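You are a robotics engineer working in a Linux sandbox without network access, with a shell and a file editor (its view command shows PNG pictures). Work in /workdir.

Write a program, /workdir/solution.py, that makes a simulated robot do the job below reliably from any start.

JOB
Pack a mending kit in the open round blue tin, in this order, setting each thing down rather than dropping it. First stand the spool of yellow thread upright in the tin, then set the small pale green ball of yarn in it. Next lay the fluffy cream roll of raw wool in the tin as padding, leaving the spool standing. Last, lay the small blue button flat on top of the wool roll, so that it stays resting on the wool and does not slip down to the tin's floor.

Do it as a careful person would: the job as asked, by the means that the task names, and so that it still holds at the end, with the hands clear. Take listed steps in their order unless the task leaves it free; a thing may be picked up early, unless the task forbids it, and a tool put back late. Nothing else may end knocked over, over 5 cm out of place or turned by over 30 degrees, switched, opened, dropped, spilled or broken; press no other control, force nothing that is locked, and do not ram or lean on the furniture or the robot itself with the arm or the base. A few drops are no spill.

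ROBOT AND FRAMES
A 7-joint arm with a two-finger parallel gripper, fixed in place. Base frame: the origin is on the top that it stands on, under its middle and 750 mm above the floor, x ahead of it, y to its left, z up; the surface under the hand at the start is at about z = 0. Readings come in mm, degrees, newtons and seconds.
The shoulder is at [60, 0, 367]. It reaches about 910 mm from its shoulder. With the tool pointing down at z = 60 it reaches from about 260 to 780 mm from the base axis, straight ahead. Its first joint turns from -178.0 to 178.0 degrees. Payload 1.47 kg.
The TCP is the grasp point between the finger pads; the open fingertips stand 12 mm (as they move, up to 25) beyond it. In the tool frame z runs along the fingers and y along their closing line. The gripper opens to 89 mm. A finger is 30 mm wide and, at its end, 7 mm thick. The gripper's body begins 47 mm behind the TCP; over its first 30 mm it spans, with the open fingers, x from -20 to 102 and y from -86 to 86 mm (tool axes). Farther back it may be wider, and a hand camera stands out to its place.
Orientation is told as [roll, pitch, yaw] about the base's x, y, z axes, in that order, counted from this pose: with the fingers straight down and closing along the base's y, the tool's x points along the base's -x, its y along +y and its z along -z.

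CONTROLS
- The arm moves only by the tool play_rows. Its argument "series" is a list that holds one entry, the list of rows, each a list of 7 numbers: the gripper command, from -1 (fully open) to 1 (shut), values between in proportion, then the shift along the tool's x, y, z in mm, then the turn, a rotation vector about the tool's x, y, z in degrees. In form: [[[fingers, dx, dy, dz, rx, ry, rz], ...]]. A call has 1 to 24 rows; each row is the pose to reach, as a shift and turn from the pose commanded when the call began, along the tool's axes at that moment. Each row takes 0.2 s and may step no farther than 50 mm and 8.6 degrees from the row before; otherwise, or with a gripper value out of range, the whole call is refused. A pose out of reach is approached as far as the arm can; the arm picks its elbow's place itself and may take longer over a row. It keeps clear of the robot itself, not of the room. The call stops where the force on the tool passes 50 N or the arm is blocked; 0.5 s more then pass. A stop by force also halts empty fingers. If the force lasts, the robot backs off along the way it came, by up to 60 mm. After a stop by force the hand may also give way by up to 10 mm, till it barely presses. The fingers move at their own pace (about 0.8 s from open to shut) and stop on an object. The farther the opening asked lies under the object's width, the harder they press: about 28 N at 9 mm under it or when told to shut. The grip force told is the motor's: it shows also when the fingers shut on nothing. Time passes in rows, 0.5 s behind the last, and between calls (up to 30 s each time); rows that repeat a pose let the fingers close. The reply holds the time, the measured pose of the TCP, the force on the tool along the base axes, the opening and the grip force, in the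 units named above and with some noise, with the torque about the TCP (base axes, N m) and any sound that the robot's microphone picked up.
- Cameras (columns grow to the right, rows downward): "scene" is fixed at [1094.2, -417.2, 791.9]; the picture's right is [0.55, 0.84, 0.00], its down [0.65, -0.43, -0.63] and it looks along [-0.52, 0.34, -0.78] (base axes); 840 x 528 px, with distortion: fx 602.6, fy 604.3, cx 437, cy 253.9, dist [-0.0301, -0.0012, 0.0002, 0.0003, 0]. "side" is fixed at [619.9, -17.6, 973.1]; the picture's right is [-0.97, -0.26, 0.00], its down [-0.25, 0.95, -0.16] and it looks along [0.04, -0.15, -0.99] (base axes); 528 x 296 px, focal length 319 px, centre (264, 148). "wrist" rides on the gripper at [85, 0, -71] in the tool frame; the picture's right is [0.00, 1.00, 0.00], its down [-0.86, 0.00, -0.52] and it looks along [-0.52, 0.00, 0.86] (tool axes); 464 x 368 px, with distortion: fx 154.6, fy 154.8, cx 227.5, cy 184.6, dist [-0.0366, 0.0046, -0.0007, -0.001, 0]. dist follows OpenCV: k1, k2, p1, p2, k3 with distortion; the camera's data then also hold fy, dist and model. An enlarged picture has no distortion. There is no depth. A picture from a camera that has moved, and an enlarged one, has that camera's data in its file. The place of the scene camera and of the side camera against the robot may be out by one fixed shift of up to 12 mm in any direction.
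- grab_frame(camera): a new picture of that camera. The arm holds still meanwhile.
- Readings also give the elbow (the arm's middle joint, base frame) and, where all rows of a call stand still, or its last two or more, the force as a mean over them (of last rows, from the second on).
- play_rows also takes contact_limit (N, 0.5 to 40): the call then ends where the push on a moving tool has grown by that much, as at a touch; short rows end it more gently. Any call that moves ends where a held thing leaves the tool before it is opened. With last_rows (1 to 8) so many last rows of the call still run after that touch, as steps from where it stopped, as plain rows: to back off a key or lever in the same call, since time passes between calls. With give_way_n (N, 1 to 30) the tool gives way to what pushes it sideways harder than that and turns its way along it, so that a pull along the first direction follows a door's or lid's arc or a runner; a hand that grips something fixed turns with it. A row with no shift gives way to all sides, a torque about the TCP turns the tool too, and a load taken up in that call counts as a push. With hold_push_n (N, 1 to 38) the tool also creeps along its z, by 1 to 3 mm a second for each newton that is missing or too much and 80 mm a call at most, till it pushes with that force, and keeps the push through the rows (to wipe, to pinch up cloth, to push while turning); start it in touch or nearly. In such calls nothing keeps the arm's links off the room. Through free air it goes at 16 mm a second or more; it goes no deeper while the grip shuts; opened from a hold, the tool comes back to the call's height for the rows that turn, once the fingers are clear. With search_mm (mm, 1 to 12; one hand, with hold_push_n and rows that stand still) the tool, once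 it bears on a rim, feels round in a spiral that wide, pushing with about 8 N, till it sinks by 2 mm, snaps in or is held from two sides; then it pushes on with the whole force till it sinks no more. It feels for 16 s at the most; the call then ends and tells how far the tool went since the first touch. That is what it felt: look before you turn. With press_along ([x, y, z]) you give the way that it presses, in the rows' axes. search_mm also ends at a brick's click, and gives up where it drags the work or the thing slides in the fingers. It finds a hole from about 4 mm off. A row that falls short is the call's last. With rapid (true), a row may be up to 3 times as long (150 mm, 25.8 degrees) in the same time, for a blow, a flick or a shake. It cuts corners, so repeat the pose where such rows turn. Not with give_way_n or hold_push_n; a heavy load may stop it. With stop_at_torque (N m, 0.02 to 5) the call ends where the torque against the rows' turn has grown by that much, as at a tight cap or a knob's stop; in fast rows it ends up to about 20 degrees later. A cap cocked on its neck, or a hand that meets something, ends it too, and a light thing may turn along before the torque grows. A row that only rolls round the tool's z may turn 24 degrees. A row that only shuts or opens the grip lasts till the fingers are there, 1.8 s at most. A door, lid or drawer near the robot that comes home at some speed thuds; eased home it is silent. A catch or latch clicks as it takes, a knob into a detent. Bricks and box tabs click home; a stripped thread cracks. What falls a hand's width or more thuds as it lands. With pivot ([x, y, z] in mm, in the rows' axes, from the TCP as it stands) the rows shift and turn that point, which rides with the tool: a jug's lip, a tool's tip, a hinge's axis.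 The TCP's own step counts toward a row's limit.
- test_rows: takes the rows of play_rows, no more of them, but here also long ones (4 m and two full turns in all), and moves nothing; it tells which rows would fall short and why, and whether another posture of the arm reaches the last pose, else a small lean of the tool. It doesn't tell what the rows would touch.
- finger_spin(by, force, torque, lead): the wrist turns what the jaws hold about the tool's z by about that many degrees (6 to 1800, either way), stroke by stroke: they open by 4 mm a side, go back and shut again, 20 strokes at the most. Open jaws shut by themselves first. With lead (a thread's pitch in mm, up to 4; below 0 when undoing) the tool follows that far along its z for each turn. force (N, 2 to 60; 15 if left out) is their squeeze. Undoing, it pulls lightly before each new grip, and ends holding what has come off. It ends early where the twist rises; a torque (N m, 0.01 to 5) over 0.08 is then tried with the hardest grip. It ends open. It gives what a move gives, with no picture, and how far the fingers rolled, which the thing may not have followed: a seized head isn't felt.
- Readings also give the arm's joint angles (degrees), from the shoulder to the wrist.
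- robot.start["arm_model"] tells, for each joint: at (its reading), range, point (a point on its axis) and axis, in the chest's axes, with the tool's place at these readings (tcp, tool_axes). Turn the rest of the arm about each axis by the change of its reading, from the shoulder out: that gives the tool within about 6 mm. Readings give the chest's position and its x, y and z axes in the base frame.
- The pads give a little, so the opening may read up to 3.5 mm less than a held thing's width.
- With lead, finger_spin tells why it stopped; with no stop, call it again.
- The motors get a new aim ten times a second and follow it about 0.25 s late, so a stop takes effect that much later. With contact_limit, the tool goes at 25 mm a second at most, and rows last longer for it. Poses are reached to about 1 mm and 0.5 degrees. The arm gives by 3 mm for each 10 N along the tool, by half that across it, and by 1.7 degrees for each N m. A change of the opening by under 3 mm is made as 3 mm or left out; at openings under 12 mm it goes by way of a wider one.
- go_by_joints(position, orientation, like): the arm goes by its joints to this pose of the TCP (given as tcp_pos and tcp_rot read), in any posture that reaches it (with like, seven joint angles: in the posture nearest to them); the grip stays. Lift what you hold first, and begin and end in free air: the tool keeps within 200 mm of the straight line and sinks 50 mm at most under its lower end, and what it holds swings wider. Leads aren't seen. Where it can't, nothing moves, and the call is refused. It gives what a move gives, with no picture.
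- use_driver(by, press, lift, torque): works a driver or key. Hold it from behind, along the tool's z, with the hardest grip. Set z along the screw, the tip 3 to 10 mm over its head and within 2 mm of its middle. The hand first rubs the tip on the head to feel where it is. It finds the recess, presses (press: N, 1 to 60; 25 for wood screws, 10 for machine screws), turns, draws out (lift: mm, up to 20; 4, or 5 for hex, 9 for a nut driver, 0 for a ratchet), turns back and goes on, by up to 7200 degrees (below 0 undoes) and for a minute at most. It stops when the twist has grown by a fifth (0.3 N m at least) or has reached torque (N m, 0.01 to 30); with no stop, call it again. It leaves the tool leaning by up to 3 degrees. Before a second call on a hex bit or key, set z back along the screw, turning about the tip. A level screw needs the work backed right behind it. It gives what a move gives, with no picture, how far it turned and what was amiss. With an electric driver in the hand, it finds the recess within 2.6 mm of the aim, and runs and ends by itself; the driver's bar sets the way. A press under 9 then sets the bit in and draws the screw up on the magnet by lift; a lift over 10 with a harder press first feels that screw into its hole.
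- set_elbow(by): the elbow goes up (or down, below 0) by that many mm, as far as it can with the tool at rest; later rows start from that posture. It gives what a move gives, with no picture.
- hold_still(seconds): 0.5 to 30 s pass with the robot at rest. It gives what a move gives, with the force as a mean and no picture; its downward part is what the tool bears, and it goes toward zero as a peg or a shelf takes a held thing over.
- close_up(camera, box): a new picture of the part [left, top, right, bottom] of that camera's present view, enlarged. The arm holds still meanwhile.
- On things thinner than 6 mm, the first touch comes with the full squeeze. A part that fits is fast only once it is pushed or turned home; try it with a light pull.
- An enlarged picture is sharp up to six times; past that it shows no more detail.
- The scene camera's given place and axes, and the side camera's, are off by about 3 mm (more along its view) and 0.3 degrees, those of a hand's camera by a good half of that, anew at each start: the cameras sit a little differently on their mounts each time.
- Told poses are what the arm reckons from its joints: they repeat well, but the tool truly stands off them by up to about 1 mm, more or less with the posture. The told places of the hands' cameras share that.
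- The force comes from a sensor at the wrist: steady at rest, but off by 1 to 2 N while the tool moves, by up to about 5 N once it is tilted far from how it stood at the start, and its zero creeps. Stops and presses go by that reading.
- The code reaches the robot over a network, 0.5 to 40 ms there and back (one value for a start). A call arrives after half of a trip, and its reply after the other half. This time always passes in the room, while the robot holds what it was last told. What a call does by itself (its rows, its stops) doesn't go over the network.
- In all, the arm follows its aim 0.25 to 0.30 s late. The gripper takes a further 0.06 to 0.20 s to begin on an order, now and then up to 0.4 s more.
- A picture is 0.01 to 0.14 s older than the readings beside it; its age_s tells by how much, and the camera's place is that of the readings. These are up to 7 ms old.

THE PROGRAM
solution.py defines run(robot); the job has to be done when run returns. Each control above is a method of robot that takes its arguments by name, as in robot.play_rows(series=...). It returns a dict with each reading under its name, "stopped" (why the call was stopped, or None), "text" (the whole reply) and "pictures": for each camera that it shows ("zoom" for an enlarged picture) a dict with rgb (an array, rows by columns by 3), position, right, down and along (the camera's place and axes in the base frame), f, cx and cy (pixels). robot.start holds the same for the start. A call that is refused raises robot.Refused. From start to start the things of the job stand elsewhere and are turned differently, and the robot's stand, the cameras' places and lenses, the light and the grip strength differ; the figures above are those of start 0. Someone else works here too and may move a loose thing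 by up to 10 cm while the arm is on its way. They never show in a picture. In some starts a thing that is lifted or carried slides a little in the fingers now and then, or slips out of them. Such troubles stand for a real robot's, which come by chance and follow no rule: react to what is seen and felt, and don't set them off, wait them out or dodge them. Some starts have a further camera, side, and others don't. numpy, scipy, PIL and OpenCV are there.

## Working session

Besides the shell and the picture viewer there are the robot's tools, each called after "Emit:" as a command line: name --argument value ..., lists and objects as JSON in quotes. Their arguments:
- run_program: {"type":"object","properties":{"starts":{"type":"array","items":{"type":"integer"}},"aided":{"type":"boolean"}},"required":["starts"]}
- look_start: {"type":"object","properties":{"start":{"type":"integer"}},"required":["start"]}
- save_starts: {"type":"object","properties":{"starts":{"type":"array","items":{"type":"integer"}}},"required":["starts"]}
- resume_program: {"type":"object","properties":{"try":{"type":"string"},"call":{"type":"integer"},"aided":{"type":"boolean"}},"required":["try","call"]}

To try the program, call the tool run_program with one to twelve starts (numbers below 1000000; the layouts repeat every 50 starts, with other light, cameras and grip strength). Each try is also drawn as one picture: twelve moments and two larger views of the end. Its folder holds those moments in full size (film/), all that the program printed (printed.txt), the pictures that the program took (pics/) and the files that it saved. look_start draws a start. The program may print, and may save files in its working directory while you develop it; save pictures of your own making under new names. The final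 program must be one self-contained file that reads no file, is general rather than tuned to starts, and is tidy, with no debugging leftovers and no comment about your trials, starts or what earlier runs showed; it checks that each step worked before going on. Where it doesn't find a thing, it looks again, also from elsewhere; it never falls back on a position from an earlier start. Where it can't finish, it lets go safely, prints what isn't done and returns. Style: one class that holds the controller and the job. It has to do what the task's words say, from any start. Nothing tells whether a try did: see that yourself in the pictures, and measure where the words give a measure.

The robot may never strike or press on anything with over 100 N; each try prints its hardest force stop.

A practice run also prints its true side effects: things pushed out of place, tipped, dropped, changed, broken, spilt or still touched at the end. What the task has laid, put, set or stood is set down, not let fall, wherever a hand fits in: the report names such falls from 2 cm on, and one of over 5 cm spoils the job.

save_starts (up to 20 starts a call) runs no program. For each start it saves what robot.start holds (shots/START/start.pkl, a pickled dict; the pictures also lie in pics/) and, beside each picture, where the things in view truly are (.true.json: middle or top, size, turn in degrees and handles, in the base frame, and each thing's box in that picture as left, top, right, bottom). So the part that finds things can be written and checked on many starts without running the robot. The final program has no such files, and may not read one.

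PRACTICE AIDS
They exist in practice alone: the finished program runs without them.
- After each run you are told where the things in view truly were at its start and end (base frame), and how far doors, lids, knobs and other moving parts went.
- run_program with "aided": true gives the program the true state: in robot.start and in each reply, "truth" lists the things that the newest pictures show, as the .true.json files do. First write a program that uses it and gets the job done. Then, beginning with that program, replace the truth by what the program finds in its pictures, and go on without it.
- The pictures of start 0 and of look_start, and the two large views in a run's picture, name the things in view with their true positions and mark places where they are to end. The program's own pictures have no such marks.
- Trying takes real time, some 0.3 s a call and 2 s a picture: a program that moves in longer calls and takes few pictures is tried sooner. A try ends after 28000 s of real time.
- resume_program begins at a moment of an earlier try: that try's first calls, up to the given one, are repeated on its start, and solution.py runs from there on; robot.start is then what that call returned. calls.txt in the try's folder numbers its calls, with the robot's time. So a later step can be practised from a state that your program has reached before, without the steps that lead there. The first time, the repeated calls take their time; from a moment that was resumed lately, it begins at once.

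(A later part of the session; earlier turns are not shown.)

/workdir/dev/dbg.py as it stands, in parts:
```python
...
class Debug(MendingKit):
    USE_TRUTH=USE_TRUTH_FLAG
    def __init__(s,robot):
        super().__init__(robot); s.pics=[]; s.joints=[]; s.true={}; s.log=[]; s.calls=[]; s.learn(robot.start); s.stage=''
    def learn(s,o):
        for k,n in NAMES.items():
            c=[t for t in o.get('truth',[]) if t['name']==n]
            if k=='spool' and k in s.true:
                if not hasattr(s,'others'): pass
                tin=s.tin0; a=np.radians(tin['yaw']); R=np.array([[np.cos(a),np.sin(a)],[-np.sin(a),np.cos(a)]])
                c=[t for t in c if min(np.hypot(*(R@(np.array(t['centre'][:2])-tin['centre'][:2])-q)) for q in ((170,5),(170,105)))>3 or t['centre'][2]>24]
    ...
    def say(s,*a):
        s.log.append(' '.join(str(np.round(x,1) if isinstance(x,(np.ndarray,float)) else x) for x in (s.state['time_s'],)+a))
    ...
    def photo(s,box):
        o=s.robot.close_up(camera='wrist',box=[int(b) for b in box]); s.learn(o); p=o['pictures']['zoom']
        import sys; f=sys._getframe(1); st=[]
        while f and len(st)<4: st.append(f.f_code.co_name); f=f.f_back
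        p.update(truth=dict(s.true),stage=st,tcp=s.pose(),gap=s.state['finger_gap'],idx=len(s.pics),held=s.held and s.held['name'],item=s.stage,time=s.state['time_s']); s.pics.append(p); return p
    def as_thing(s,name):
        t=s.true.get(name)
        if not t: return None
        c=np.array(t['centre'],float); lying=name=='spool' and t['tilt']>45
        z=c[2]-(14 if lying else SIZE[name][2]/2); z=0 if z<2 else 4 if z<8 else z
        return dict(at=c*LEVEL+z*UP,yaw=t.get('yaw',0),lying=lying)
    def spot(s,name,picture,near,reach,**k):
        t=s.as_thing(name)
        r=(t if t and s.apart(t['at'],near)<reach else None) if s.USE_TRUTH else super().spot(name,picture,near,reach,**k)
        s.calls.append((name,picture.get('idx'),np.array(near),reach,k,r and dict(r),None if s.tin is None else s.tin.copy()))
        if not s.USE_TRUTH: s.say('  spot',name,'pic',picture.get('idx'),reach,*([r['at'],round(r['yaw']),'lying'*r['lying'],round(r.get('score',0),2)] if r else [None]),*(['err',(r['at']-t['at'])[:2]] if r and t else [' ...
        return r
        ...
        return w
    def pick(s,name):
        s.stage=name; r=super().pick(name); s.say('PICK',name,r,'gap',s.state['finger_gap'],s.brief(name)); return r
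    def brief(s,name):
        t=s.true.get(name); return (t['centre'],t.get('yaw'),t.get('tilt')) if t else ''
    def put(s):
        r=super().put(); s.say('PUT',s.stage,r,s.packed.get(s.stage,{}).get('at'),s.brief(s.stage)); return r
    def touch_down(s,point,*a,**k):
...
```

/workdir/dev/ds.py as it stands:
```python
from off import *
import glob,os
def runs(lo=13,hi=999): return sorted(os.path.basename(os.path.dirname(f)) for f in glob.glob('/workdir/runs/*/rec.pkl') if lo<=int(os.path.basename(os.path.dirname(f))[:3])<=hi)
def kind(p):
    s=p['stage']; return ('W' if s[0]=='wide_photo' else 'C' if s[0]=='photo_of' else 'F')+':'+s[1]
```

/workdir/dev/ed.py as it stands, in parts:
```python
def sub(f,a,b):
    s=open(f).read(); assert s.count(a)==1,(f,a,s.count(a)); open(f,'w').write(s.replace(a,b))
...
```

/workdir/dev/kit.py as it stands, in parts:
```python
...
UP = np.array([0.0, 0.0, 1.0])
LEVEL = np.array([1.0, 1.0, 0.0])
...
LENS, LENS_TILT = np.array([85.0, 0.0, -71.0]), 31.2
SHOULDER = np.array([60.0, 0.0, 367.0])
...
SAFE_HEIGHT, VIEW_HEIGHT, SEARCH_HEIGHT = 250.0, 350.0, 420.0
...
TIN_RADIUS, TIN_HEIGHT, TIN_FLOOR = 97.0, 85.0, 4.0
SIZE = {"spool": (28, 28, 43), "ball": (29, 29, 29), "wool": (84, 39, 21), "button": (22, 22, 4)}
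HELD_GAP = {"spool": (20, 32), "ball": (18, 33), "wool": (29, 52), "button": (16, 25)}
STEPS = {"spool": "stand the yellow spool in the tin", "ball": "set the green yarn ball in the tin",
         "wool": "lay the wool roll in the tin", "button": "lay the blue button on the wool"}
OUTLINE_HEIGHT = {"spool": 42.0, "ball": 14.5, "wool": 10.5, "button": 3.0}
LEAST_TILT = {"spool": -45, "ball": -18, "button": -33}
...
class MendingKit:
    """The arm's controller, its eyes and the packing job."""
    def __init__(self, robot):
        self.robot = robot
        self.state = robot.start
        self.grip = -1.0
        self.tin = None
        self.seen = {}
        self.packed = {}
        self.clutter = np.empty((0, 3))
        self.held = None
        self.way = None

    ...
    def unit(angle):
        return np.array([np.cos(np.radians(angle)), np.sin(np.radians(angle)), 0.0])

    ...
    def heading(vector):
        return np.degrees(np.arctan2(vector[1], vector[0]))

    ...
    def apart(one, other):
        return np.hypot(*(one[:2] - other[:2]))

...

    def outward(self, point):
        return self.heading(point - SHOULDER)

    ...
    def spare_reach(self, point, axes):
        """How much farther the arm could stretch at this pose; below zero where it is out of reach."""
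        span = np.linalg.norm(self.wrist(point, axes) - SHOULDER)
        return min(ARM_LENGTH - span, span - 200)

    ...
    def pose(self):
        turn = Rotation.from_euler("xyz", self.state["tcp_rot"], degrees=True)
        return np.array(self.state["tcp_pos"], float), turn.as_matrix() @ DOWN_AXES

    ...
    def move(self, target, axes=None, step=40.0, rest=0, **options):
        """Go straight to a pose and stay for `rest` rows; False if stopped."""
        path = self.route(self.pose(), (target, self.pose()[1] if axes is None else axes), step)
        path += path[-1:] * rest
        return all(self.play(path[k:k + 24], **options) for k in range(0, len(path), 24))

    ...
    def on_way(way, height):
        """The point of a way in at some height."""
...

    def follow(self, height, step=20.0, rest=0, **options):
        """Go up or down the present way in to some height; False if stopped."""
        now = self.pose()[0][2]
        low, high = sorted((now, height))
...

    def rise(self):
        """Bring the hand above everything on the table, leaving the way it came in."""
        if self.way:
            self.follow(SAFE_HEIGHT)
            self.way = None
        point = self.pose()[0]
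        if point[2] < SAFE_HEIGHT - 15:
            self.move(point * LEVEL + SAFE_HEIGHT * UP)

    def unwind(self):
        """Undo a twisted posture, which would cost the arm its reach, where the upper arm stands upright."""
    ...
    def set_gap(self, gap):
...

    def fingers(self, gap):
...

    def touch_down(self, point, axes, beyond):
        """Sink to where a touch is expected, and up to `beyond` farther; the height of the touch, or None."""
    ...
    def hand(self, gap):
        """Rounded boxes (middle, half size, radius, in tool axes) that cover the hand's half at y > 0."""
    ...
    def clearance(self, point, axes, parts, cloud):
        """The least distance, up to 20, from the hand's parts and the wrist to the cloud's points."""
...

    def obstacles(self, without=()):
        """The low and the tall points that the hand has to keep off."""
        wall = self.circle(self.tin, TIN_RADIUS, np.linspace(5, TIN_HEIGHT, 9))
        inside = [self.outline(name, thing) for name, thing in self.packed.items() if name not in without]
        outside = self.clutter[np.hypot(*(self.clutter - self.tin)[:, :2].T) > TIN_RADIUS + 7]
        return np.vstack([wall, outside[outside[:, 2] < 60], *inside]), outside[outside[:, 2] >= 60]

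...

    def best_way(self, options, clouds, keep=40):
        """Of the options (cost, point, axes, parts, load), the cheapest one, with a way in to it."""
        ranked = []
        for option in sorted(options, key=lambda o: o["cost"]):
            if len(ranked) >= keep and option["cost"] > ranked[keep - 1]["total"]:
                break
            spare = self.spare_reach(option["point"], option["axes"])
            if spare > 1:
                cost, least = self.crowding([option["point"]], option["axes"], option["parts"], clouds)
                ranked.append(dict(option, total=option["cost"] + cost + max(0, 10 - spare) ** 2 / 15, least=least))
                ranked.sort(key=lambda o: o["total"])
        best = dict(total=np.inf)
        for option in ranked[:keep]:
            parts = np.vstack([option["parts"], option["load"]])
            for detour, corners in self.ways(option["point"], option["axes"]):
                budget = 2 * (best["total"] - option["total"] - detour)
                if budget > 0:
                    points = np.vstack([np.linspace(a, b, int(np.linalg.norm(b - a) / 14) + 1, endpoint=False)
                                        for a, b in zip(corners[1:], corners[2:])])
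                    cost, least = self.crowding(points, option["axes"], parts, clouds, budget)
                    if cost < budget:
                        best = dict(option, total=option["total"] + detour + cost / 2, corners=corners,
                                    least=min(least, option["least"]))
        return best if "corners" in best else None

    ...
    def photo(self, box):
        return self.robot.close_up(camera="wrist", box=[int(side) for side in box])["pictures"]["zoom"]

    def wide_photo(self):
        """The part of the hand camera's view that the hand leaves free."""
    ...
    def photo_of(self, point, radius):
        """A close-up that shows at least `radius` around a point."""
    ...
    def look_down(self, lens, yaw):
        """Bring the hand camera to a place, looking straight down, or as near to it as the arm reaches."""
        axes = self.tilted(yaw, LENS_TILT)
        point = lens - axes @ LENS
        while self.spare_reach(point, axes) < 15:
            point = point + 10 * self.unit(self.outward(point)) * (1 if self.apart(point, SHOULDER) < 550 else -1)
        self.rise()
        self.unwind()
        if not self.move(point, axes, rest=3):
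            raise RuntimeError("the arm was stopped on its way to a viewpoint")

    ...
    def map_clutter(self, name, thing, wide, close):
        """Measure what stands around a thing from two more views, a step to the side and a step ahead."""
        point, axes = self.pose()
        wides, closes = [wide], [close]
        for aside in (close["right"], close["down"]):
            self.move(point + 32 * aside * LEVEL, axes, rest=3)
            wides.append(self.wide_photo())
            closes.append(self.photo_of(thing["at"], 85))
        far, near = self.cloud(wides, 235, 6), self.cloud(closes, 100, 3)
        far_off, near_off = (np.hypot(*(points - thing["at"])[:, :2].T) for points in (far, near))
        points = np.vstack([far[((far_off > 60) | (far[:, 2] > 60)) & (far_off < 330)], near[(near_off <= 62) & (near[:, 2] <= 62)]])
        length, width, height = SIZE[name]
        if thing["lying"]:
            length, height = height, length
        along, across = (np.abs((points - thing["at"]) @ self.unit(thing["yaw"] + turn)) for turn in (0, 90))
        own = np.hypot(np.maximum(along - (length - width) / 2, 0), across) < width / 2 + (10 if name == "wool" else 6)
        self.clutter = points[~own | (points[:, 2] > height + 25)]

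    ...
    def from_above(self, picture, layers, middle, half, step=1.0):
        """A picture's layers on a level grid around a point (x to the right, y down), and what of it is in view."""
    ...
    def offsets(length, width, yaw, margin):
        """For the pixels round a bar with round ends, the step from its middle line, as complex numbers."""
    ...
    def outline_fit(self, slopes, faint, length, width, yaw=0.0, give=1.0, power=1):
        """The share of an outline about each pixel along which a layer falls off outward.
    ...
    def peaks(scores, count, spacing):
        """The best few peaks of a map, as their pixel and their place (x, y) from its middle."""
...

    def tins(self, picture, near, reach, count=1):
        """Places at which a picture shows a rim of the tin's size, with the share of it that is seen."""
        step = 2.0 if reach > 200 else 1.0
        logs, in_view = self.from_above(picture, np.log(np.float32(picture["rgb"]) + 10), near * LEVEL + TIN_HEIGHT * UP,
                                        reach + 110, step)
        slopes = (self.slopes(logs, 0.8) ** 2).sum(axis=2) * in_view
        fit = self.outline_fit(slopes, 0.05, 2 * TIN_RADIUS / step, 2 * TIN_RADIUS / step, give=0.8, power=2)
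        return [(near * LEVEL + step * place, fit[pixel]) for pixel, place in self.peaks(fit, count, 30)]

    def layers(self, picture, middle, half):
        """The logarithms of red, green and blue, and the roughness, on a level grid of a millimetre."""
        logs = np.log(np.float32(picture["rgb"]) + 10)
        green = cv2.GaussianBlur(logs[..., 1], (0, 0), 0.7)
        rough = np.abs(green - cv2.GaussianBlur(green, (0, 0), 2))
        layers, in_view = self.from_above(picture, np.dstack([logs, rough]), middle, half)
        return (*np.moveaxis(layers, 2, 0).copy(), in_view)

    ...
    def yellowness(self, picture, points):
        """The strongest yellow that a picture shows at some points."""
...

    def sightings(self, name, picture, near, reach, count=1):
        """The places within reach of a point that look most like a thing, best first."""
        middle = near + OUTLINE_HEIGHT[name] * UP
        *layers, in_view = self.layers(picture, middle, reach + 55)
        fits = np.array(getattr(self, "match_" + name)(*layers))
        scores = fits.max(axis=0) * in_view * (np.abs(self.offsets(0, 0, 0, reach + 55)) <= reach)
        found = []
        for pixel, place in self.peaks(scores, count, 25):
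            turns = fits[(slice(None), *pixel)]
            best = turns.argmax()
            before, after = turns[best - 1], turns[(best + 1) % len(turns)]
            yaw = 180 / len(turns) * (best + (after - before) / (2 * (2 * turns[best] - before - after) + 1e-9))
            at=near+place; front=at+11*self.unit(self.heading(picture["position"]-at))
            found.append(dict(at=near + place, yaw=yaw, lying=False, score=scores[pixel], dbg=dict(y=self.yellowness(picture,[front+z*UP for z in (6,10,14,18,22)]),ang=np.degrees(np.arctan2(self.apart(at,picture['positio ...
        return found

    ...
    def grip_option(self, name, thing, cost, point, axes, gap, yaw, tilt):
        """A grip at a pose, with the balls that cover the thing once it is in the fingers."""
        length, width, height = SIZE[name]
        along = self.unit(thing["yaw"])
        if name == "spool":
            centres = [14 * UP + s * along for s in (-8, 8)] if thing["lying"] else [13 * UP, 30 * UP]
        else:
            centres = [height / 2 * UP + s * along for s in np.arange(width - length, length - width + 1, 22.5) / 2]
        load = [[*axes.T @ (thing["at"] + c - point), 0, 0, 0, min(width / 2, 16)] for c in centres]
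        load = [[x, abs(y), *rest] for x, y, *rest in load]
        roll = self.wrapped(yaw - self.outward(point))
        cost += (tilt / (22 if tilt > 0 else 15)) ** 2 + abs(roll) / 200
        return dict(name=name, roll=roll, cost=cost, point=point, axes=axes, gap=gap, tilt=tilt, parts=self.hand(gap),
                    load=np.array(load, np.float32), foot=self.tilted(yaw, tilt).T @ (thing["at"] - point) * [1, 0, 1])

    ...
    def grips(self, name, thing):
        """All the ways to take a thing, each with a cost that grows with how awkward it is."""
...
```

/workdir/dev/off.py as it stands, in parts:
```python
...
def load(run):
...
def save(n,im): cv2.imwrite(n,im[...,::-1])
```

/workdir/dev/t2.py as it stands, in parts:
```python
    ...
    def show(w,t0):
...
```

```bash
cd /workdir && cp -r dev dev_bak1 2>/dev/null; rm -f dev_bak1/cache.pkl; python3 - <<'E'
import sys; sys.path.insert(0,'dev')
from ed import *
s=open(V).read()
i=s.index("    def sightings")
s=s[:i]+'''    def has_yellow_thread(self, picture, foot):
        """Whether a standing spool's side is yellow; from straight above, no side is seen."""
        sight = picture["position"] - foot
        front = foot + 11 * self.unit(self.heading(sight))
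        return np.hypot(*sight[:2]) < 0.15 * sight[2] or self.yellowness(picture, [front + z * UP for z in range(6, 23, 4)]) > 0.7

    def sightings(self, name, picture, near, reach, lenient=False):
        """The places within reach of a point at which a picture shows a thing, the likeliest first."""
        middle = near + OUTLINE_HEIGHT[name] * UP
        *layers, in_view = self.layers(picture, middle, reach + 55)
        fits = np.array(getattr(self, "match_" + name)(*layers))
        scores = fits.max(axis=0) * in_view * (np.abs(self.offsets(0, 0, 0, reach + 55)) <= reach)
        found = []
        for pixel, place in self.peaks(scores, 5, 25):
            at, turns = near + place, fits[(slice(None), *pixel)]
            inside = self.in_tin(at)
            floor = max(near[2], TIN_FLOOR) if inside else 0.0
            at = at + (picture["position"] - place - middle) * (floor - near[2]) / (picture["position"] - middle)[2]
            best = turns.argmax()
            before, after = turns[best - 1], turns[(best + 1) % len(turns)]
            yaw = 180 / len(turns) * (best + (after - before) / (2 * (2 * turns[best] - before - after) + 1e-9))
            if (scores[pixel] > LIKENESS[name] * (0.8 if lenient or inside else 1)
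                    and (name != "spool" or inside or self.has_yellow_thread(picture, at))):
                found.append(dict(at=at, yaw=yaw, lying=False, score=scores[pixel]))
        return found

    def spot(self, name, picture, near, reach, lenient=False):
        return next(iter(self.sightings(name, picture, near, reach, lenient)), None)
'''
i=s.index("    def tins("); j=s.index("    def layers(")
s=s[:i]+'''    def spot_tin(self, picture, near, reach, least=0.6):
        """Where a picture shows at least some share of a rim of the tin's size, or None."""
        step = 2.0 if reach > 200 else 1.0
        logs, in_view = self.from_above(picture, np.log(np.float32(picture["rgb"]) + 10), near * LEVEL + TIN_HEIGHT * UP,
                                        reach + 110, step)
        slopes = (self.slopes(logs, 0.8) ** 2).sum(axis=2) * in_view
        fit = self.outline_fit(slopes, 0.05, 2 * TIN_RADIUS / step, 2 * TIN_RADIUS / step, give=0.8, power=2)
        pixel, place = next(self.peaks(fit, 1, 0))
        return near * LEVEL + step * place if fit[pixel] > least else None

'''+s[j:]
open(V,'w').write(s)

sub(A,'''OUTLINE_HEIGHT =''','''LIKENESS = {"spool": 0.82, "ball": 0.62, "wool": 0.52, "button": 0.6}
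OUTLINE_HEIGHT =''')
sub(A,'''        self.tin = None
        self.seen = {}
''','''        self.lens_error = np.zeros(2)
        self.overview = None
        self.tin = None
        self.last_seen = {}
        self.failed_grips = []
''')
sub(A,'''    def outward(self, point):''','''    def in_tin(self, point):
        return self.apart(point, self.tin) < TIN_RADIUS

    def outward(self, point):''')
sub(A,'''        if self.way:
            self.follow(SAFE_HEIGHT)
            self.way = None
''','''        if self.way and not self.follow(SAFE_HEIGHT):
            self.follow(SAFE_HEIGHT)
        self.way = None
''')
sub(B,'''        return self.robot.close_up(camera="wrist", box=[int(side) for side in box])["pictures"]["zoom"]
''','''        picture = self.robot.close_up(camera="wrist", box=[int(side) for side in box])["pictures"]["zoom"]
        return dict(picture, position=picture["position"] - self.lens_error @ [picture["right"], picture["down"]])
''')
sub(B,'''        if not self.move(point, axes, rest=3):
''','''        if not any(self.move(point, axes, rest=3) for _ in range(2)):
''')
sub(B,'''(10 if name == "wool" else 6)''','''(10 if name in ("ball", "wool") else 6)''')
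sub(C,'''        cost += (tilt / (22 if tilt > 0 else 15)) ** 2 + abs(roll) / 200
''','''        cost += (tilt / (22 if tilt > 0 else 15)) ** 2 + abs(roll) / 200
        cost += 4 * sum(self.apart(point, way["point"]) < 15 and np.abs(axes - way["axes"]).max() < 0.3 for way in self.failed_grips)
''')
open(D,'w').write('''
    # ------------------------------------------------------------------ looking for things

    def look_at(self, point, yaw, back, height):
        """A wide picture of a point from some way behind it."""
        self.look_down(point * LEVEL - back * self.unit(yaw) + height * UP, yaw)
        return self.wide_photo()

    def find_tin(self):
        """Find the tin where the fixed cameras show it, or else by looking all around."""
        around = [SHOULDER + 560 * self.unit(angle) for angle in (0, -35, -70, 35, 70)]
        leads = [self.spot_tin(picture, around[0], 450) for camera, picture in self.robot.start["pictures"].items()
                 if camera != "wrist"]
        for lead in [lead for lead in leads if lead is not None] + around:
            self.overview = self.look_at(lead, self.outward(lead), 150, SEARCH_HEIGHT)
            tin = self.spot_tin(self.overview, lead, 260)
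            if tin is not None:
                return tin
        raise RuntimeError("the tin was not found")

    def true_up_camera(self):
        """Measure the tin from two opposite sides; half of the difference is the camera's own error."""
        places = []
        for turn in (80, -100):
            picture = self.look_at(self.tin, self.outward(self.tin) + turn, 120, VIEW_HEIGHT + 20)
            places.append(self.spot_tin(picture, self.tin, 20))
        if all(place is not None for place in places) and self.apart(*places) < 12:
            self.lens_error = np.array([picture["right"], picture["down"]]) @ (places[1] - places[0]) / 2
            self.tin = np.mean(places, axis=0)

    def sees_past_tin(self, lens, point):
        """Whether the tin's wall leaves the sight of a point on the table, or on the tin's floor, free."""
        sight = np.linspace(point, point + (lens - point) * TIN_HEIGHT / lens[2], 10)
        return np.abs(np.hypot(*(sight - self.tin)[:, :2].T) - TIN_RADIUS).min() > 16

    def study(self, name, guess, views=2):
        """Look closely at where a thing should be; if it is near there, map what stands around it."""
        out = self.outward(guess)
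        steps = [(110, 0), (70, 70), (70, -70), (0, 90), (0, -90)] + ([] if name == "spool" else [(40, 0), (0, 0), (-20, 0)])
        lenses = [guess * LEVEL - back * self.unit(out) + side * self.unit(out + 90) + VIEW_HEIGHT * UP for back, side in steps]
        for lens in sorted(lenses, key=lambda lens: not self.sees_past_tin(lens, guess))[:views]:
            wide = self.look_at(lens, out, 0, VIEW_HEIGHT)
            for rough in self.sightings(name, wide, guess * LEVEL, 130, lenient=True)[:3]:
                close = self.photo_of(rough["at"], 85)
                thing = self.spot(name, close, rough["at"], 15)
                if thing and self.apart(thing["at"], guess) > 40:
                    return self.study(name, thing["at"], views - 1)
                if thing:
                    self.map_clutter(name, thing, wide, close)
                    return thing
        return None

    def leads(self, name):
        """Places to look for a thing: where it was last, and what looks like it in views from all around the tin."""
        if name in self.last_seen:
            yield self.last_seen[name]
        out = self.outward(self.tin)
        for view in (None, (0, 0), (190, -60), (50, -220), (90, 200), (210, -240), (250, 120), (-130, -120), (-130, 150)):
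            middle, picture = self.tin, self.overview
            if view:
                middle = self.tin + view[0] * self.unit(out) + view[1] * self.unit(out + 90)
                picture = self.look_at(middle, self.outward(middle), 150, SEARCH_HEIGHT)
            yield from (thing["at"] for thing in self.sightings(name, picture, middle, 400, lenient=True)[:3])

    def find(self, name):
        tried = []
        for lead in self.leads(name):
            if all(self.apart(lead, place) > 30 for place in tried):
                tried.append(lead)
                thing = self.study(name, lead)
                if thing:
                    return thing
        raise RuntimeError(f"the {name} was not found")

    def in_place(self, name, thing):
        """Whether a thing is as the job wants it."""
        if name != "button":
            return self.in_tin(thing["at"]) and not thing["lying"]
        wool = self.packed.get("wool")
        return bool(wool) and all(abs((thing["at"] - wool["at"]) @ self.unit(wool["yaw"] + turn)) < most
                                  for turn, most in ((0, 30), (90, 11)))

    def inspect(self):
        """Measure the tin and what is in it, and strike off whatever is not as it should be."""
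        tin = self.spot_tin(self.look_at(self.tin, self.outward(self.tin), 130, VIEW_HEIGHT), self.tin, 130)
        self.tin = self.find_tin() if tin is None else tin
        picture = self.photo_of(self.tin + 20 * UP, 105)
        for name in [name for name in STEPS if name in self.packed]:
            floor = TIN_FLOOR + (SIZE["wool"][2] if name == "button" else 0)
            thing = self.spot(name, picture, self.tin + floor * UP, 90)
            if thing and self.in_place(name, thing):
                self.packed[name] = thing
            else:
                self.last_seen[name] = (thing or self.packed[name])["at"]
                del self.packed[name]

    # ------------------------------------------------------------------ the job

    def holding(self):
        return bool(self.held) and HELD_GAP[self.held["name"]][0] < self.state["finger_gap"] < HELD_GAP[self.held["name"]][1]

    def approach(self, name, thing, way):
        """Bring the open fingers over a thing; False if stopped, or if the thing has been moved meanwhile."""
        self.set_gap(way["gap"])
        self.unwind()
        if not self.move(way["corners"][-1], way["axes"]):
            return False
        self.way = way
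        lens = way["axes"] @ LENS
        if not self.follow(max(way["point"][2] + 40, SIZE[name][2] + np.hypot(*lens[:2]) - lens[2]), rest=3):
            return False
        seen_twice = name in self.last_seen and self.apart(self.last_seen[name], thing["at"]) < 5
        return seen_twice or bool(self.spot(name, self.photo_of(thing["at"], 60), thing["at"], 10, lenient=True))

    def grasp(self, way):
        """Go down the last part of a way, shut the fingers and lift a little; False if nothing is in them."""
        point = way["point"]
        if not self.follow(point[2] + 5, step=3, rest=1, contact_limit=4.0):
            return False
        if way["name"] == "button":
            touch = self.touch_down(point, way["axes"], 4)
            if touch is None or touch > point[2] + 3:
                return False
            point = point * LEVEL + (touch + 0.2) * UP
            self.move(point, way["axes"], rest=2)
        elif not self.move(point, way["axes"], step=1.5, rest=2, contact_limit=4.0):
            return False
        self.fingers(0)
        self.held = way
        if self.holding():
            self.follow(point[2] + 12, step=4)
        return self.holding()

    def pick(self, name, thing):
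        """Take a thing by the best grip there is room for; False if that failed."""
        way = self.best_way(self.grips(name, thing), self.obstacles())
        there = way and way["least"] > -4 and self.approach(name, thing, way)
        self.last_seen[name] = thing["at"]
        if there and not self.grasp(way):
            self.failed_grips.append(way)
        return self.holding()

    def carry(self, way):
        """Carry the held thing over to another way down, as low as there is room; False if it is lost."""
        height = SAFE_HEIGHT
        if self.way:
            parts = np.vstack([self.hand(self.state["finger_gap"]), way["load"]])
            cloud = np.vstack(self.obstacles())
            for level in np.arange(way["point"][2] + 125, SAFE_HEIGHT, 25):
                route = self.route((self.on_way(self.way, level), self.way["axes"]), (self.on_way(way, level), way["axes"]), 15)
                if all(self.clearance(*pose, parts, cloud) > 15 and self.spare_reach(*pose) > 3 for pose in route):
                    height = level
                    break
            if not self.follow(height):
                return False
            self.way = None
        if not self.move(self.on_way(way, height), way["axes"], step=25, rest=3):
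            return False
        self.way = way
        return self.holding()

    def set_down(self, way):
        """Lower the held thing until it touches, and let go; False if it could not be set down there."""
        point = way["point"]
        if not self.follow(point[2] + 40) or not self.follow(point[2] + 14, step=3, contact_limit=3.0):
            return False
        if self.touch_down(point, way["axes"], 10) is None or not self.holding():
            return False
        self.held = None
        self.fingers(way["gap"])
        self.follow(point[2] + 30, step=5)
        return True

    def tin_stays(self):
        tin = self.spot_tin(self.photo_of(self.tin + TIN_HEIGHT * UP, 150), self.tin, 110, least=0.3)
        return tin is not None and self.apart(tin, self.tin) < 10

    def put(self, name):
        """Set the held thing in its place; after a failure, look at the tin again."""
        seen_twice = False
        for _ in range(4):
            ready = name != "button" or "wool" in self.packed
            way = ready and self.best_way(self.places(), self.obstacles(without="wool" if name == "button" else None), keep=15)
            if not way or way["least"] < -3:
                return
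            if self.carry(way) and (seen_twice or self.tin_stays()) and self.set_down(way):
                self.packed[name] = dict(at=way["spot"], yaw=way["yaw"], lying=False)
            if not self.holding():
                return
            tin = self.tin
            self.inspect()
            seen_twice = self.apart(tin, self.tin) < 5

    def free_hand(self):
        """Set what is still held back where it was taken, or open the fingers if it is gone."""
        if self.holding():
            self.rise()
            if not (self.carry(self.held) and self.set_down(self.held)) and self.holding():
                raise RuntimeError(f"the {self.held['name']} could not be set down")
        if self.held:
            self.last_seen[self.held["name"]] = self.pose()[0] * LEVEL
            self.fingers(self.held["gap"])
            self.held = None

    def pack(self, name):
        """One try at one step of the job."""
        thing = self.find(name)
        if self.in_place(name, thing):
            self.packed[name] = thing
            return
        picked = self.pick(name, thing)
        if picked:
            self.put(name)
        self.free_hand()
        if picked:
            self.inspect()

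    def run(self):
        tries = dict.fromkeys(STEPS, 0)
        try:
            self.tin = self.find_tin()
            self.true_up_camera()
            while len(self.packed) < len(STEPS):
                name = next(name for name in STEPS if name not in self.packed)
                tries[name] += 1
                if tries[name] > 7:
                    raise RuntimeError(f"too many tries with the {name}")
                self.pack(name)
        except (RuntimeError, self.robot.Refused) as trouble:
            print("Stopped:", trouble)
            with contextlib.suppress(RuntimeError, self.robot.Refused):
                self.free_hand()
        self.rise()
        for name, step in STEPS.items():
            if name not in self.packed:
                print("Not done:", step)


def run(robot):
    MendingKit(robot).run()
''')
sub(A,"def obstacles(self, without=()):","def obstacles(self, without=None):")
sub(A,"if name not in without]","if name != without]")

g=open(G).read()
g=g.replace("    USE_TRUTH=USE_TRUTH_FLAG\n","")
g=g.replace("p=o['pictures']['zoom']\n","p=o['pictures']['zoom']; p=dict(p,position=p['position']-s.lens_error@[p['right'],p['down']])\n")
i=g.index("    def spot(s"); j=g.index("    def best_way")
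g=g[:i]+'''    def sightings(s,name,picture,near,reach,lenient=False):
        t=s.as_thing(name); t0=time.process_time(); f=super().sightings(name,picture,near,reach,lenient); r=f[0] if f else None
        s.say('  spot',name,'pic',picture.get('idx'),reach,*([r['at'],round(r['yaw']),'lying'*r['lying'],'%.2f'%r.get('score',0),'n',len(f)] if r else ['NONE']),*(['err',(r['at']-t['at'])[:2]] if r and t else ['true',t['at']] if t else []),'cpu',time.process_time()-t0)
        return f
    def spot_tin(s,picture,near,reach,**k):
        t=s.true.get('tin'); t=None if not t else np.array(t['centre'])*LEVEL
        r=super().spot_tin(picture,near,reach,**k)
        s.say('  tin pic',picture.get('idx'),reach,'NONE' if r is None else r,'err',None if r is None or t is None else (r-t)[:2])
        return r
    def true_up_camera(s):
        super().true_up_camera(); s.say('  lens error',s.lens_error)
    def find(s,name):
        s.stage=name; return super().find(name)
'''+g[j:]
g=g.replace("""    def pick(s,name):
        s.stage=name; r=super().pick(name);""","""    def pick(s,name,thing):
        r=super().pick(name,thing);""")
g=g.replace("""    def put(s):
        r=super().put();""","""    def put(s,name):
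        super().put(name); r=name in s.packed;""")
open(G,'w').write(g)
E
cat > dev/build.sh <<'E'
#!/bin/bash
# usage: build.sh debug|final
cd /workdir
cat dev/part_a.py dev/part_b.py dev/part_v.py dev/part_c.py dev/part_d.py > dev/kit.py
cp dev/kit.py solution.py
case $1 in debug) cat dev/dbg.py >> solution.py;; esac
[ -n "$2" ] && cat dev/$2 >> solution.py
python3 -m py_compile solution.py
E
dev/build.sh debug; python3 -m pyflakes dev/kit.py 2>/dev/null; cat dev/e1.py | head -20
```

```text
from ds import *
import time
for k in range(0,40):
    st=pickle.load(open(f'/workdir/shots/{k}/start.pkl','rb')); m=MendingKit(R(st))
    import json
    T=json.load(open(f'/workdir/shots/{k}/pics/000_scene.true.json')); T=T if isinstance(T,list) else T['things']
    t=np.array([x for x in T if x['name']=='bobbin tin'][0]['centre'])
    o=[]
    for cam in ('scene','side'):
        t0=time.time(); r=m.tins(st['pictures'][cam],np.zeros(3),850,2); o.append('%s e%.0f %.2f | %.2f'%(cam[:2],m.apart(r[0][0],t),r[0][1],r[1][1]))
    print(k,*o,end='   ' if k%3<2 else '\n')
print(time.time()-t0)
```

Emit:
run_program --starts '[1,2,3,5]' --aided true

```text
start 1: the program ran to its end; ended at 62 s after 33 calls; force stops 0; side effects: none; picture: runs/016_start1/film.png
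truly, at the start (base frame, mm): thread spool middle [717.0, 469.0, 22.0], turned 94.0 degrees; bobbin tin middle [470.0, 430.0, 43.0], turned 0.0 degrees; small green yarn ball middle [322.0, 649.0, 14.0]; roll of raw wool middle [666.0, 320.0, 11.0], turned 42.0 degrees; button middle [674.0, 163.0, 2.0], turned 75.0 degrees; wide shed stick middle [435.0, 195.0, 4.0], turned 0.0 degrees; waxing sponge middle [520.0, 290.0, 14.0]; sanding block middle [370.0, 290.0, 15.0], turned 4.0 degrees
truly, at the end (base frame, mm): thread spool middle [717.0, 469.0, 22.0], turned 94.0 degrees; bobbin tin middle [470.0, 430.0, 43.0], turned 0.0 degrees; small green yarn ball middle [322.0, 649.0, 14.0]; roll of raw wool middle [666.0, 320.0, 11.0], turned 42.0 degrees; button middle [674.0, 163.0, 2.0], turned 75.0 degrees; warp thread middle [128.0, 425.0, 23.0]; warp thread middle [123.0, 426.0, 23.0]; warp thread middle [117.0, 428.0, 23.0]; warp thread middle [113.0, 429.0, 23.0]; warp thread middle [107.0, 430.0, 23.0]; warp thread middle [102.0, 432.0, 23.0]; warp thread middle [96.0, 433.0, 23.0]; warp thread middle [92.0, 434.0, 23.0]; sanding block middle [370.0, 290.0, 15.0], turned 4.0 degrees; warp thread middle [86.0, 436.0, 23.0]; warp thread middle [81.0, 437.0, 23.0]
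truly, parts that move: licker-in roller turns from 0 (shut) to 360 (open) degrees: 0 at the start, 0 to 0 on the way, 0 at the end; drum carder crank turns from 0 (shut) to 360 (open) degrees: 0 at the start, 0 to 0 on the way, 0 at the end
Stopped: the spool was not found
Not done: stand the yellow spool in the tin
Not done: set the green yarn ball in the tin
Not done: lay the wool roll in the tin
Not done: lay the blue button on the wool

start 2: the program ran to its end; ended at 322 s after 203 calls; force stops 0; side effects: none; picture: runs/016_start2/film.png
truly, at the start (base frame, mm): thread spool middle [718.0, 485.0, 22.0], turned 40.0 degrees; bobbin tin middle [520.0, 430.0, 43.0], turned 0.0 degrees; small green yarn ball middle [372.0, 649.0, 14.0]; roll of raw wool middle [755.0, 369.0, 11.0], turned -175.0 degrees; button middle [691.0, 207.0, 2.0], turned -48.0 degrees; wide shed stick middle [485.0, 195.0, 4.0], turned 0.0 degrees; sanding block middle [420.0, 290.0, 15.0], turned 4.0 degrees; waxing sponge middle [570.0, 290.0, 14.0]
truly, at the end (base frame, mm): thread spool middle [482.0, 479.0, 26.0], turned 129.0 degrees; bobbin tin middle [520.0, 429.0, 43.0], turned 0.0 degrees; small green yarn ball middle [559.0, 391.0, 18.0]; roll of raw wool middle [549.0, 456.0, 15.0], turned -143.0 degrees; button middle [554.0, 460.0, 27.0], turned -31.0 degrees; sanding block middle [420.0, 290.0, 15.0], turned 4.0 degrees; wide shed stick middle [485.0, 195.0, 4.0], turned 0.0 degrees; waxing sponge middle [570.0, 290.0, 14.0]; warp thread middle [178.0, 425.0, 23.0]; warp thread middle [173.0, 426.0, 23.0]; warp thread middle [167.0, 428.0, 23.0]; warp thread middle [163.0, 429.0, 23.0]; warp thread middle [157.0, 430.0, 23.0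]; warp thread middle [152.0, 432.0, 23.0]; warp thread middle [146.0, 433.0, 23.0]; white skein middle [418.0, 597.0, 19.0]
truly, parts that move: licker-in roller turns from 0 (shut) to 360 (open) degrees: 0 at the start, 0 to 0 on the way, 0 at the end; drum carder crank turns from 0 (shut) to 360 (open) degrees: 0 at the start, 0 to 0 on the way, 0 at the end

start 3: the program ran to its end; ended at 58 s after 30 calls; force stops 0; side effects: none; picture: runs/016_start3/film.png
truly, at the start (base frame, mm): thread spool middle [716.0, 471.0, 22.0], turned -74.0 degrees; bobbin tin middle [470.0, 430.0, 43.0], turned 0.0 degrees; small green yarn ball middle [322.0, 649.0, 14.0]; roll of raw wool middle [719.0, 240.0, 11.0], turned -27.0 degrees; button middle [671.0, 171.0, 2.0], turned -125.0 degrees; warp thread middle [128.0, 425.0, 23.0]; warp thread middle [123.0, 426.0, 23.0]; warp thread middle [117.0, 428.0, 23.0]; warp thread middle [113.0, 429.0, 23.0]; warp thread middle [107.0, 430.0, 23.0]; warp thread middle [102.0, 432.0, 23.0]; warp thread middle [96.0, 433.0, 23.0]; warp thread middle [92.0, 434.0, 23.0]; warp thread middle [86.0, 436.0, 23.0]; warp thread middle [81.0, 437.0, 23.0]; warp thread middle [75.0, 435.0, 23.0]
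truly, at the end (base frame, mm): thread spool middle [716.0, 471.0, 22.0], turned -74.0 degrees; bobbin tin middle [470.0, 430.0, 43.0], turned 0.0 degrees; small green yarn ball middle [322.0, 649.0, 14.0]; roll of raw wool middle [719.0, 240.0, 11.0], turned -27.0 degrees; button middle [671.0, 171.0, 2.0], turned -125.0 degrees; warp thread middle [128.0, 425.0, 23.0]; warp thread middle [123.0, 426.0, 23.0]; warp thread middle [117.0, 428.0, 23.0]; warp thread middle [113.0, 429.0, 23.0]; warp thread middle [107.0, 430.0, 23.0]; warp thread middle [102.0, 432.0, 23.0]; warp thread middle [96.0, 433.0, 23.0]; warp thread middle [92.0, 434.0, 23.0]; sanding block middle [370.0, 290.0, 15.0], turned 4.0 degrees; warp thread middle [86.0, 436.0, 23.0]; warp thread middle [81.0, 437.0, 23.0]
truly, parts that move: licker-in roller turns from 0 (shut) to 360 (open) degrees: 0 at the start, 0 to 0 on the way, 0 at the end; drum carder crank turns from 0 (shut) to 360 (open) degrees: 0 at the start, 0 to 0 on the way, 0 at the end
Stopped: the spool was not found
Not done: stand the yellow spool in the tin
Not done: set the green yarn ball in the tin
Not done: lay the wool roll in the tin
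Not done: lay the blue button on the wool

start 5: the program ran to its end; ended at 262 s after 166 calls; force stops 0; side effects: none; picture: runs/016_start5/film.png
truly, at the start (base frame, mm): thread spool middle [692.0, 485.0, 22.0], turned -138.0 degrees; bobbin tin middle [470.0, 430.0, 43.0], turned 0.0 degrees; small green yarn ball middle [322.0, 649.0, 14.0]; roll of raw wool middle [714.0, 395.0, 11.0], turned -69.0 degrees; button middle [629.0, 159.0, 2.0], turned -41.0 degrees; warp thread middle [107.0, 430.0, 23.0]; warp thread middle [113.0, 429.0, 23.0]; warp thread middle [102.0, 432.0, 23.0]; warp thread middle [117.0, 428.0, 23.0]; warp thread middle [96.0, 433.0, 23.0]; warp thread middle [123.0, 426.0, 23.0]; warp thread middle [92.0, 434.0, 23.0]; warp thread middle [128.0, 425.0, 23.0]; warp thread middle [86.0, 436.0, 23.0]; warp thread middle [81.0, 437.0, 23.0]; warp thread middle [69.0, 432.0, 23.0]
truly, at the end (base frame, mm): thread spool middle [426.0, 479.0, 26.0], turned -23.0 degrees; bobbin tin middle [470.0, 430.0, 43.0], turned 0.0 degrees; small green yarn ball middle [322.0, 649.0, 14.0]; roll of raw wool middle [707.0, 388.0, 11.0], turned -79.0 degrees; button middle [629.0, 159.0, 2.0], turned -41.0 degrees; thread spool middle [640.0, 435.0, 22.0], turned 0.0 degrees; drum carder crank middle [883.0, 440.0, 106.0], turned to 0.0 degrees (shut 0.0, open 360.0); thread spool middle [640.0, 535.0, 22.0], turned 80.0 degrees; licker-in roller middle [878.0, 336.0, 79.0], turned to 0.0 degrees (shut 0.0, open 360.0); waxing sponge middle [520.0, 290.0, 14.0]; grey and orange skein middle [584.0, 649.0, 17.0]; thick straw skein middle [494.0, 633.0, 27.0]; small red skein middle [463.0, 639.0, 8.0]; sanding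 block middle [370.0, 290.0, 15.0], turned 4.0 degrees; wide shed stick middle [435.0, 195.0, 4.0], turned 0.0 degrees; pale green skein middle [460.0, 687.0, 16.0]
truly, parts that move: licker-in roller turns from 0 (shut) to 360 (open) degrees: 0 at the start, 0 to 0 on the way, 0 at the end; drum carder crank turns from 0 (shut) to 360 (open) degrees: 0 at the start, 0 to 0 on the way, 0 at the end
Stopped: too many tries with the ball
Not done: set the green yarn ball in the tin
Not done: lay the wool roll in the tin
Not done: lay the blue button on the wool
```

```bash
cd /workdir/runs; sed -E 's/  +/ /g' 016_start1/log.txt | cut -c1-150 | head -30; echo; sed -E 's/  +/ /g' 016_start5/log.txt | cut -c1-170 | head -60
```

```text
0.0 tin pic None 450 [469.1 425.5 0. ] err [-0.9 -4.5]
0.0 tin pic None 450 [477.4 436.2 0. ] err [7.4 6.2]
13.4 tin pic 0 260 [474. 432.3 0. ] err [4. 2.3]
18.4 tin pic 1 20 [469.4 431.5 0. ] err [-0.6 1.5]
27.2 tin pic 2 20 [473.7 429.1 0. ] err [ 3.7 -0.9]
27.2 lens error [-1. -2.3]
27.2 spot spool pic 0 400 [721. 471.5 0. ] 0 0.90 n 1 err [4. 2.5] cpu 0.7
33.1 spot spool pic 3 130 [641.1 433.9 0. ] 0 0.97 n 2 err [-75.9 -35.1] cpu 0.2
33.1 spot spool pic 4 15 [641.5 433.4 0. ] 0 0.98 n 1 err [-75.5 -35.6] cpu 0.0
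35.1 spot spool pic 5 130 [719. 468.6 0. ] 0 0.94 n 1 err [ 2. -0.4] cpu 0.1
35.1 spot spool pic 6 15 [718.8 468. 0. ] 0 0.95 n 1 err [ 1.8 -1. ] cpu 0.0
37.7 spot spool pic 7 400 [719.8 469.2 0. ] 0 0.91 n 1 err [2.8 0.2] cpu 0.8
40.7 spot spool pic 8 400 [718.8 468.6 0. ] 0 0.95 n 1 err [ 1.8 -0.4] cpu 0.7
43.5 spot spool pic 9 400 [718.8 469.1 0. ] 0 0.93 n 1 err [1.8 0.1] cpu 0.8
47.2 spot spool pic 10 400 NONE true [717. 469. 0.] cpu 0.7
50.8 spot spool pic 11 400 [718.7 469.1 0. ] 0 0.94 n 1 err [1.7 0.1] cpu 1.2
54.7 spot spool pic 12 400 [718.7 467.7 0. ] 0 0.94 n 1 err [ 1.7 -1.3] cpu 0.9
58.6 spot spool pic 13 400 [719.3 470. 0. ] 0 0.90 n 1 err [2.3 1. ] cpu 0.9
62.3 spot spool pic 14 400 NONE true [717. 469. 0.] cpu 0.9

0.0 tin pic None 450 [464.4 421.5 0. ] err [-5.6 -8.5]
0.0 tin pic None 450 [471.3 426.6 0. ] err [ 1.3 -3.4]
7.1 tin pic 0 260 [470.2 432.1 0. ] err [0.2 2.1]
11.9 tin pic 1 20 [469.7 430.7 0. ] err [-0.3 0.7]
20.8 tin pic 2 20 [471.3 431.3 0. ] err [1.3 1.3]
20.8 lens error [-0.8 -0.2]
20.8 spot spool pic 0 400 [690.3 487.2 0. ] 0 0.94 n 1 err [-1.7 2.2] cpu 1.0
32.1 spot spool pic 3 130 [691.1 485.7 0. ] 0 0.96 n 2 err [-0.9 0.7] cpu 0.1
32.1 spot spool pic 4 15 [691. 485.2 0. ] 0 0.97 n 1 err [-1. 0.2] cpu 0.0
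35.3 way spool yaw-out -16 lean 28 gap 44 cost 1.7 total 1.9 least 14.2 spare 20 [686.2 483.3 42.8] lift 40 back 35 cpu 1.2 [3881, 1271]
42.5 spot spool pic 9 10 [690.4 484.3 0. ] 0 0.94 n 1 err [-1.6 -0.7] cpu 0.0
50.2 PICK spool True gap 27.7 ([692.0, 486.0, 33.0], -137.0, 0)
50.2 way spool yaw-out 84 lean 28 gap 41 cost 0.5 total 0.8 least 7.8 spare 112 [431.3 475.2 46.8] lift 40 back 0 cpu 0.7 [3881, 1271]
60.7 tin pic 10 110 [468.5 432.4 0. ] err [-1.5 2.4]
68.9 touch 0.7
72.2 PUT spool True [427.6 478.7 4. ] ([426.0, 479.0, 26.0], -23.0, 0)
81.1 tin pic 11 130 [470.5 430.5 0. ] err [0.5 0.5]
81.1 spot spool pic 12 90 [425.5 479.8 4. ] 0 0.98 n 1 err [-0.5 0.8] cpu 0.1
81.1 INSPECT ['spool']
81.1 spot ball pic 0 400 [703.7 423.2 0. ] 8 0.64 n 5 err [ 381.7 -225.8] cpu 2.4
86.2 spot ball pic 13 130 [701.9 422.2 0. ] 6 0.63 n 4 err [ 379.9 -226.8] cpu 0.5
86.2 spot ball pic 14 15 [702.2 421.5 0. ] 7 0.64 n 1 err [ 380.2 -227.5] cpu 0.1
89.8 way ball yaw-out -56 lean 28 gap 46 cost 1.9 total 42.0 least 1.2 spare 2 [696.8 423.7 32. ] lift 40 back 70 cpu 1.7 [3480, 1744]
99.3 spot ball pic 19 10 [701.4 417.9 0. ] 112 0.58 n 1 err [ 379.4 -231.1] cpu 0.1
102.6 STOP [697.1, 423.2, 38.0] [0.3, 0.2, -0.1] stopped in row 13: the force on the tool changed by as much 
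102.6 PICK ball False gap 46.1 ([322.0, 649.0, 14.0], None, None)
110.3 spot ball pic 20 130 [640.1 439.4 0. ] 1 0.67 n 4 err [ 318.1 -209.6] cpu 0.5
110.3 spot ball pic 21 15 NONE true [322. 649. 0.] cpu 0.1
110.3 spot ball pic 22 15 [703.4 421.8 0. ] 8 0.64 n 1 err [ 381.4 -227.2] cpu 0.1
114.1 way ball yaw-out 8 lean 48 gap 39 cost 6.6 total 52.2 least -2.6 spare 73 [698. 417. 30.8] lift 40 back 35 cpu 2.5 [3428, 1651]
125.7 STOP [698.9, 417.9, 47.6] [0.1, 1.1, 1.2] stopped in row 11: the force on the tool changed by as much 
125.7 PICK ball False gap 38.9 ([322.0, 649.0, 14.0], None, None)
131.7 spot ball pic 27 130 [702.6 422.1 0. ] 9 0.69 n 4 err [ 380.6 -226.9] cpu 0.5
131.7 spot ball pic 28 15 [702.7 421.2 0. ] 7 0.66 n 1 err [ 380.7 -227.8] cpu 0.1
135.3 way ball yaw-out -56 lean 28 gap 39 cost 7.7 total 46.9 least 1.9 spare 2 [697.3 423.5 32. ] lift 40 back 70 cpu 1.7 [3344, 1713]
148.0 STOP [697.6, 423.5, 38.6] [-0.1, 0.2, 1.0] stopped in row 13: the force on the tool changed by as much 
148.0 PICK ball False gap 39.2 ([322.0, 649.0, 14.0], None, None)
156.1 spot ball pic 33 130 [705.6 423. 0. ] 14 0.67 n 4 err [ 383.6 -226. ] cpu 0.5
156.1 spot ball pic 34 15 [705. 422.2 0. ] 9 0.64 n 1 err [ 383. -226.8] cpu 0.1
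159.8 way ball yaw-out -48 lean 24 gap 39 cost 11.2 total 63.4 least -1.3 spare 5 [698.9 423.8 31.8] lift 40 back 70 cpu 4.0 [3811, 1742]
174.7 STOP [699.0, 424.2, 40.7] [0.3, 0.2, 0.6] stopped in row 13: the force on the tool changed by as much 
174.7 PICK ball False gap 39.2 ([322.0, 649.0, 14.0], None, None)
182.4 spot ball pic 39 130 [706.7 423.7 0. ] 7 0.66 n 4 err [ 384.7 -225.3] cpu 0.6
182.4 spot ball pic 40 15 [706.5 422.9 0. ] 8 0.62 n 1 err [ 384.5 -226.1] cpu 0.1
186.1 way ball yaw-out 16 lean 48 gap 46 cost 8.8 total 69.7 least -3.4 spare 68 [701.7 417.3 30.8] lift 40 back 35 cpu 4.4 [3567, 1730]
201.3 STOP [703.5, 417.9, 45.0] [0.7, 1.0, 1.9] stopped in row 12: the force on the tool changed by as much 
201.3 PICK ball False gap 46.1 ([322.0, 649.0, 14.0], None, None)
207.8 spot ball pic 45 130 [705.5 423.1 0. ] 11 0.66 n 4 err [ 383.5 -225.9] cpu 0.5
207.8 spot ball pic 46 15 [705.7 422.3 0. ] 8 0.66 n 1 err [ 383.7 -226.7] cpu 0.1
211.4 way ball yaw-out 40 lean 48 gap 46 cost 5.0 total 64.1 least -3.2 spare 46 [703.6 415.3 30.8] lift 40 back 35 cpu 3.3 [3451, 1696]
225.3 MOVED wool [717.0, 396.0, 11.0] [713.0, 394.0, 11.0] 0 tcp [703.0, 415.8, 35.9]
227.0 MOVED wool [713.0, 394.0, 11.0] [710.0, 393.0, 11.0] 0 tcp [704.3, 414.9, 30.7]
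228.6 MOVED wool [710.0, 393.0, 11.0] [707.0, 389.0, 11.0] 0 tcp [704.4, 415.1, 31.2]
228.6 PICK ball False gap 37.1 ([322.0, 649.0, 14.0], None, None)
242.5 spot ball pic 51 130 [710.6 373.7 0. ] 71 0.66 n 3 err [ 388.6 -275.3] cpu 0.5
242.5 spot ball pic 52 15 NONE true [322. 649. 0.] cpu 0.1
242.5 spot ball pic 53 15 [700.3 415.6 0. ] 14 0.63 n 1 err [ 378.3 -233.4] cpu 0.1
246.3 way ball yaw-out -16 lean 48 gap 46 cost 4.8 total 40.1 least -3.4 spare 77 [693.3 413.5 30.8] lift 40 back 35 cpu 2.3 [3564, 1750]
257.7 STOP [693.4, 413.8, 47.7] [0.5, 1.1, 1.2] stopped in row 10: the force on the tool changed by as much 
257.7 PICK ball False gap 46.1 ([322.0, 649.0, 14.0], None, None)
```

```bash
cd /workdir/dev; cat > show.py <<'E'
from ds import *
# show.py run cols idx...
d,m=load(sys.argv[1]); cols=int(sys.argv[2]); idx=list(map(int,sys.argv[3:]))
ims=[]
for i in idx:
    im=np.zeros((374,464,3),np.uint8); r=d['pics'][i]['rgb'][:374,:464]; im[:r.shape[0],:r.shape[1]]=r
    cv2.putText(im,f"{i} {kind(d['pics'][i])}",(4,14),0,0.5,(0,255,255),1); ims.append(im)
while len(ims)%cols: ims.append(ims[0]*0)
save('/workdir/dev/m1.png',np.vstack([np.hstack(ims[k:k+cols]) for k in range(0,len(ims),cols)]))
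E
python3 show.py 016_start1 3 0 1 2 3 4 5
```

```text
(no output)
```

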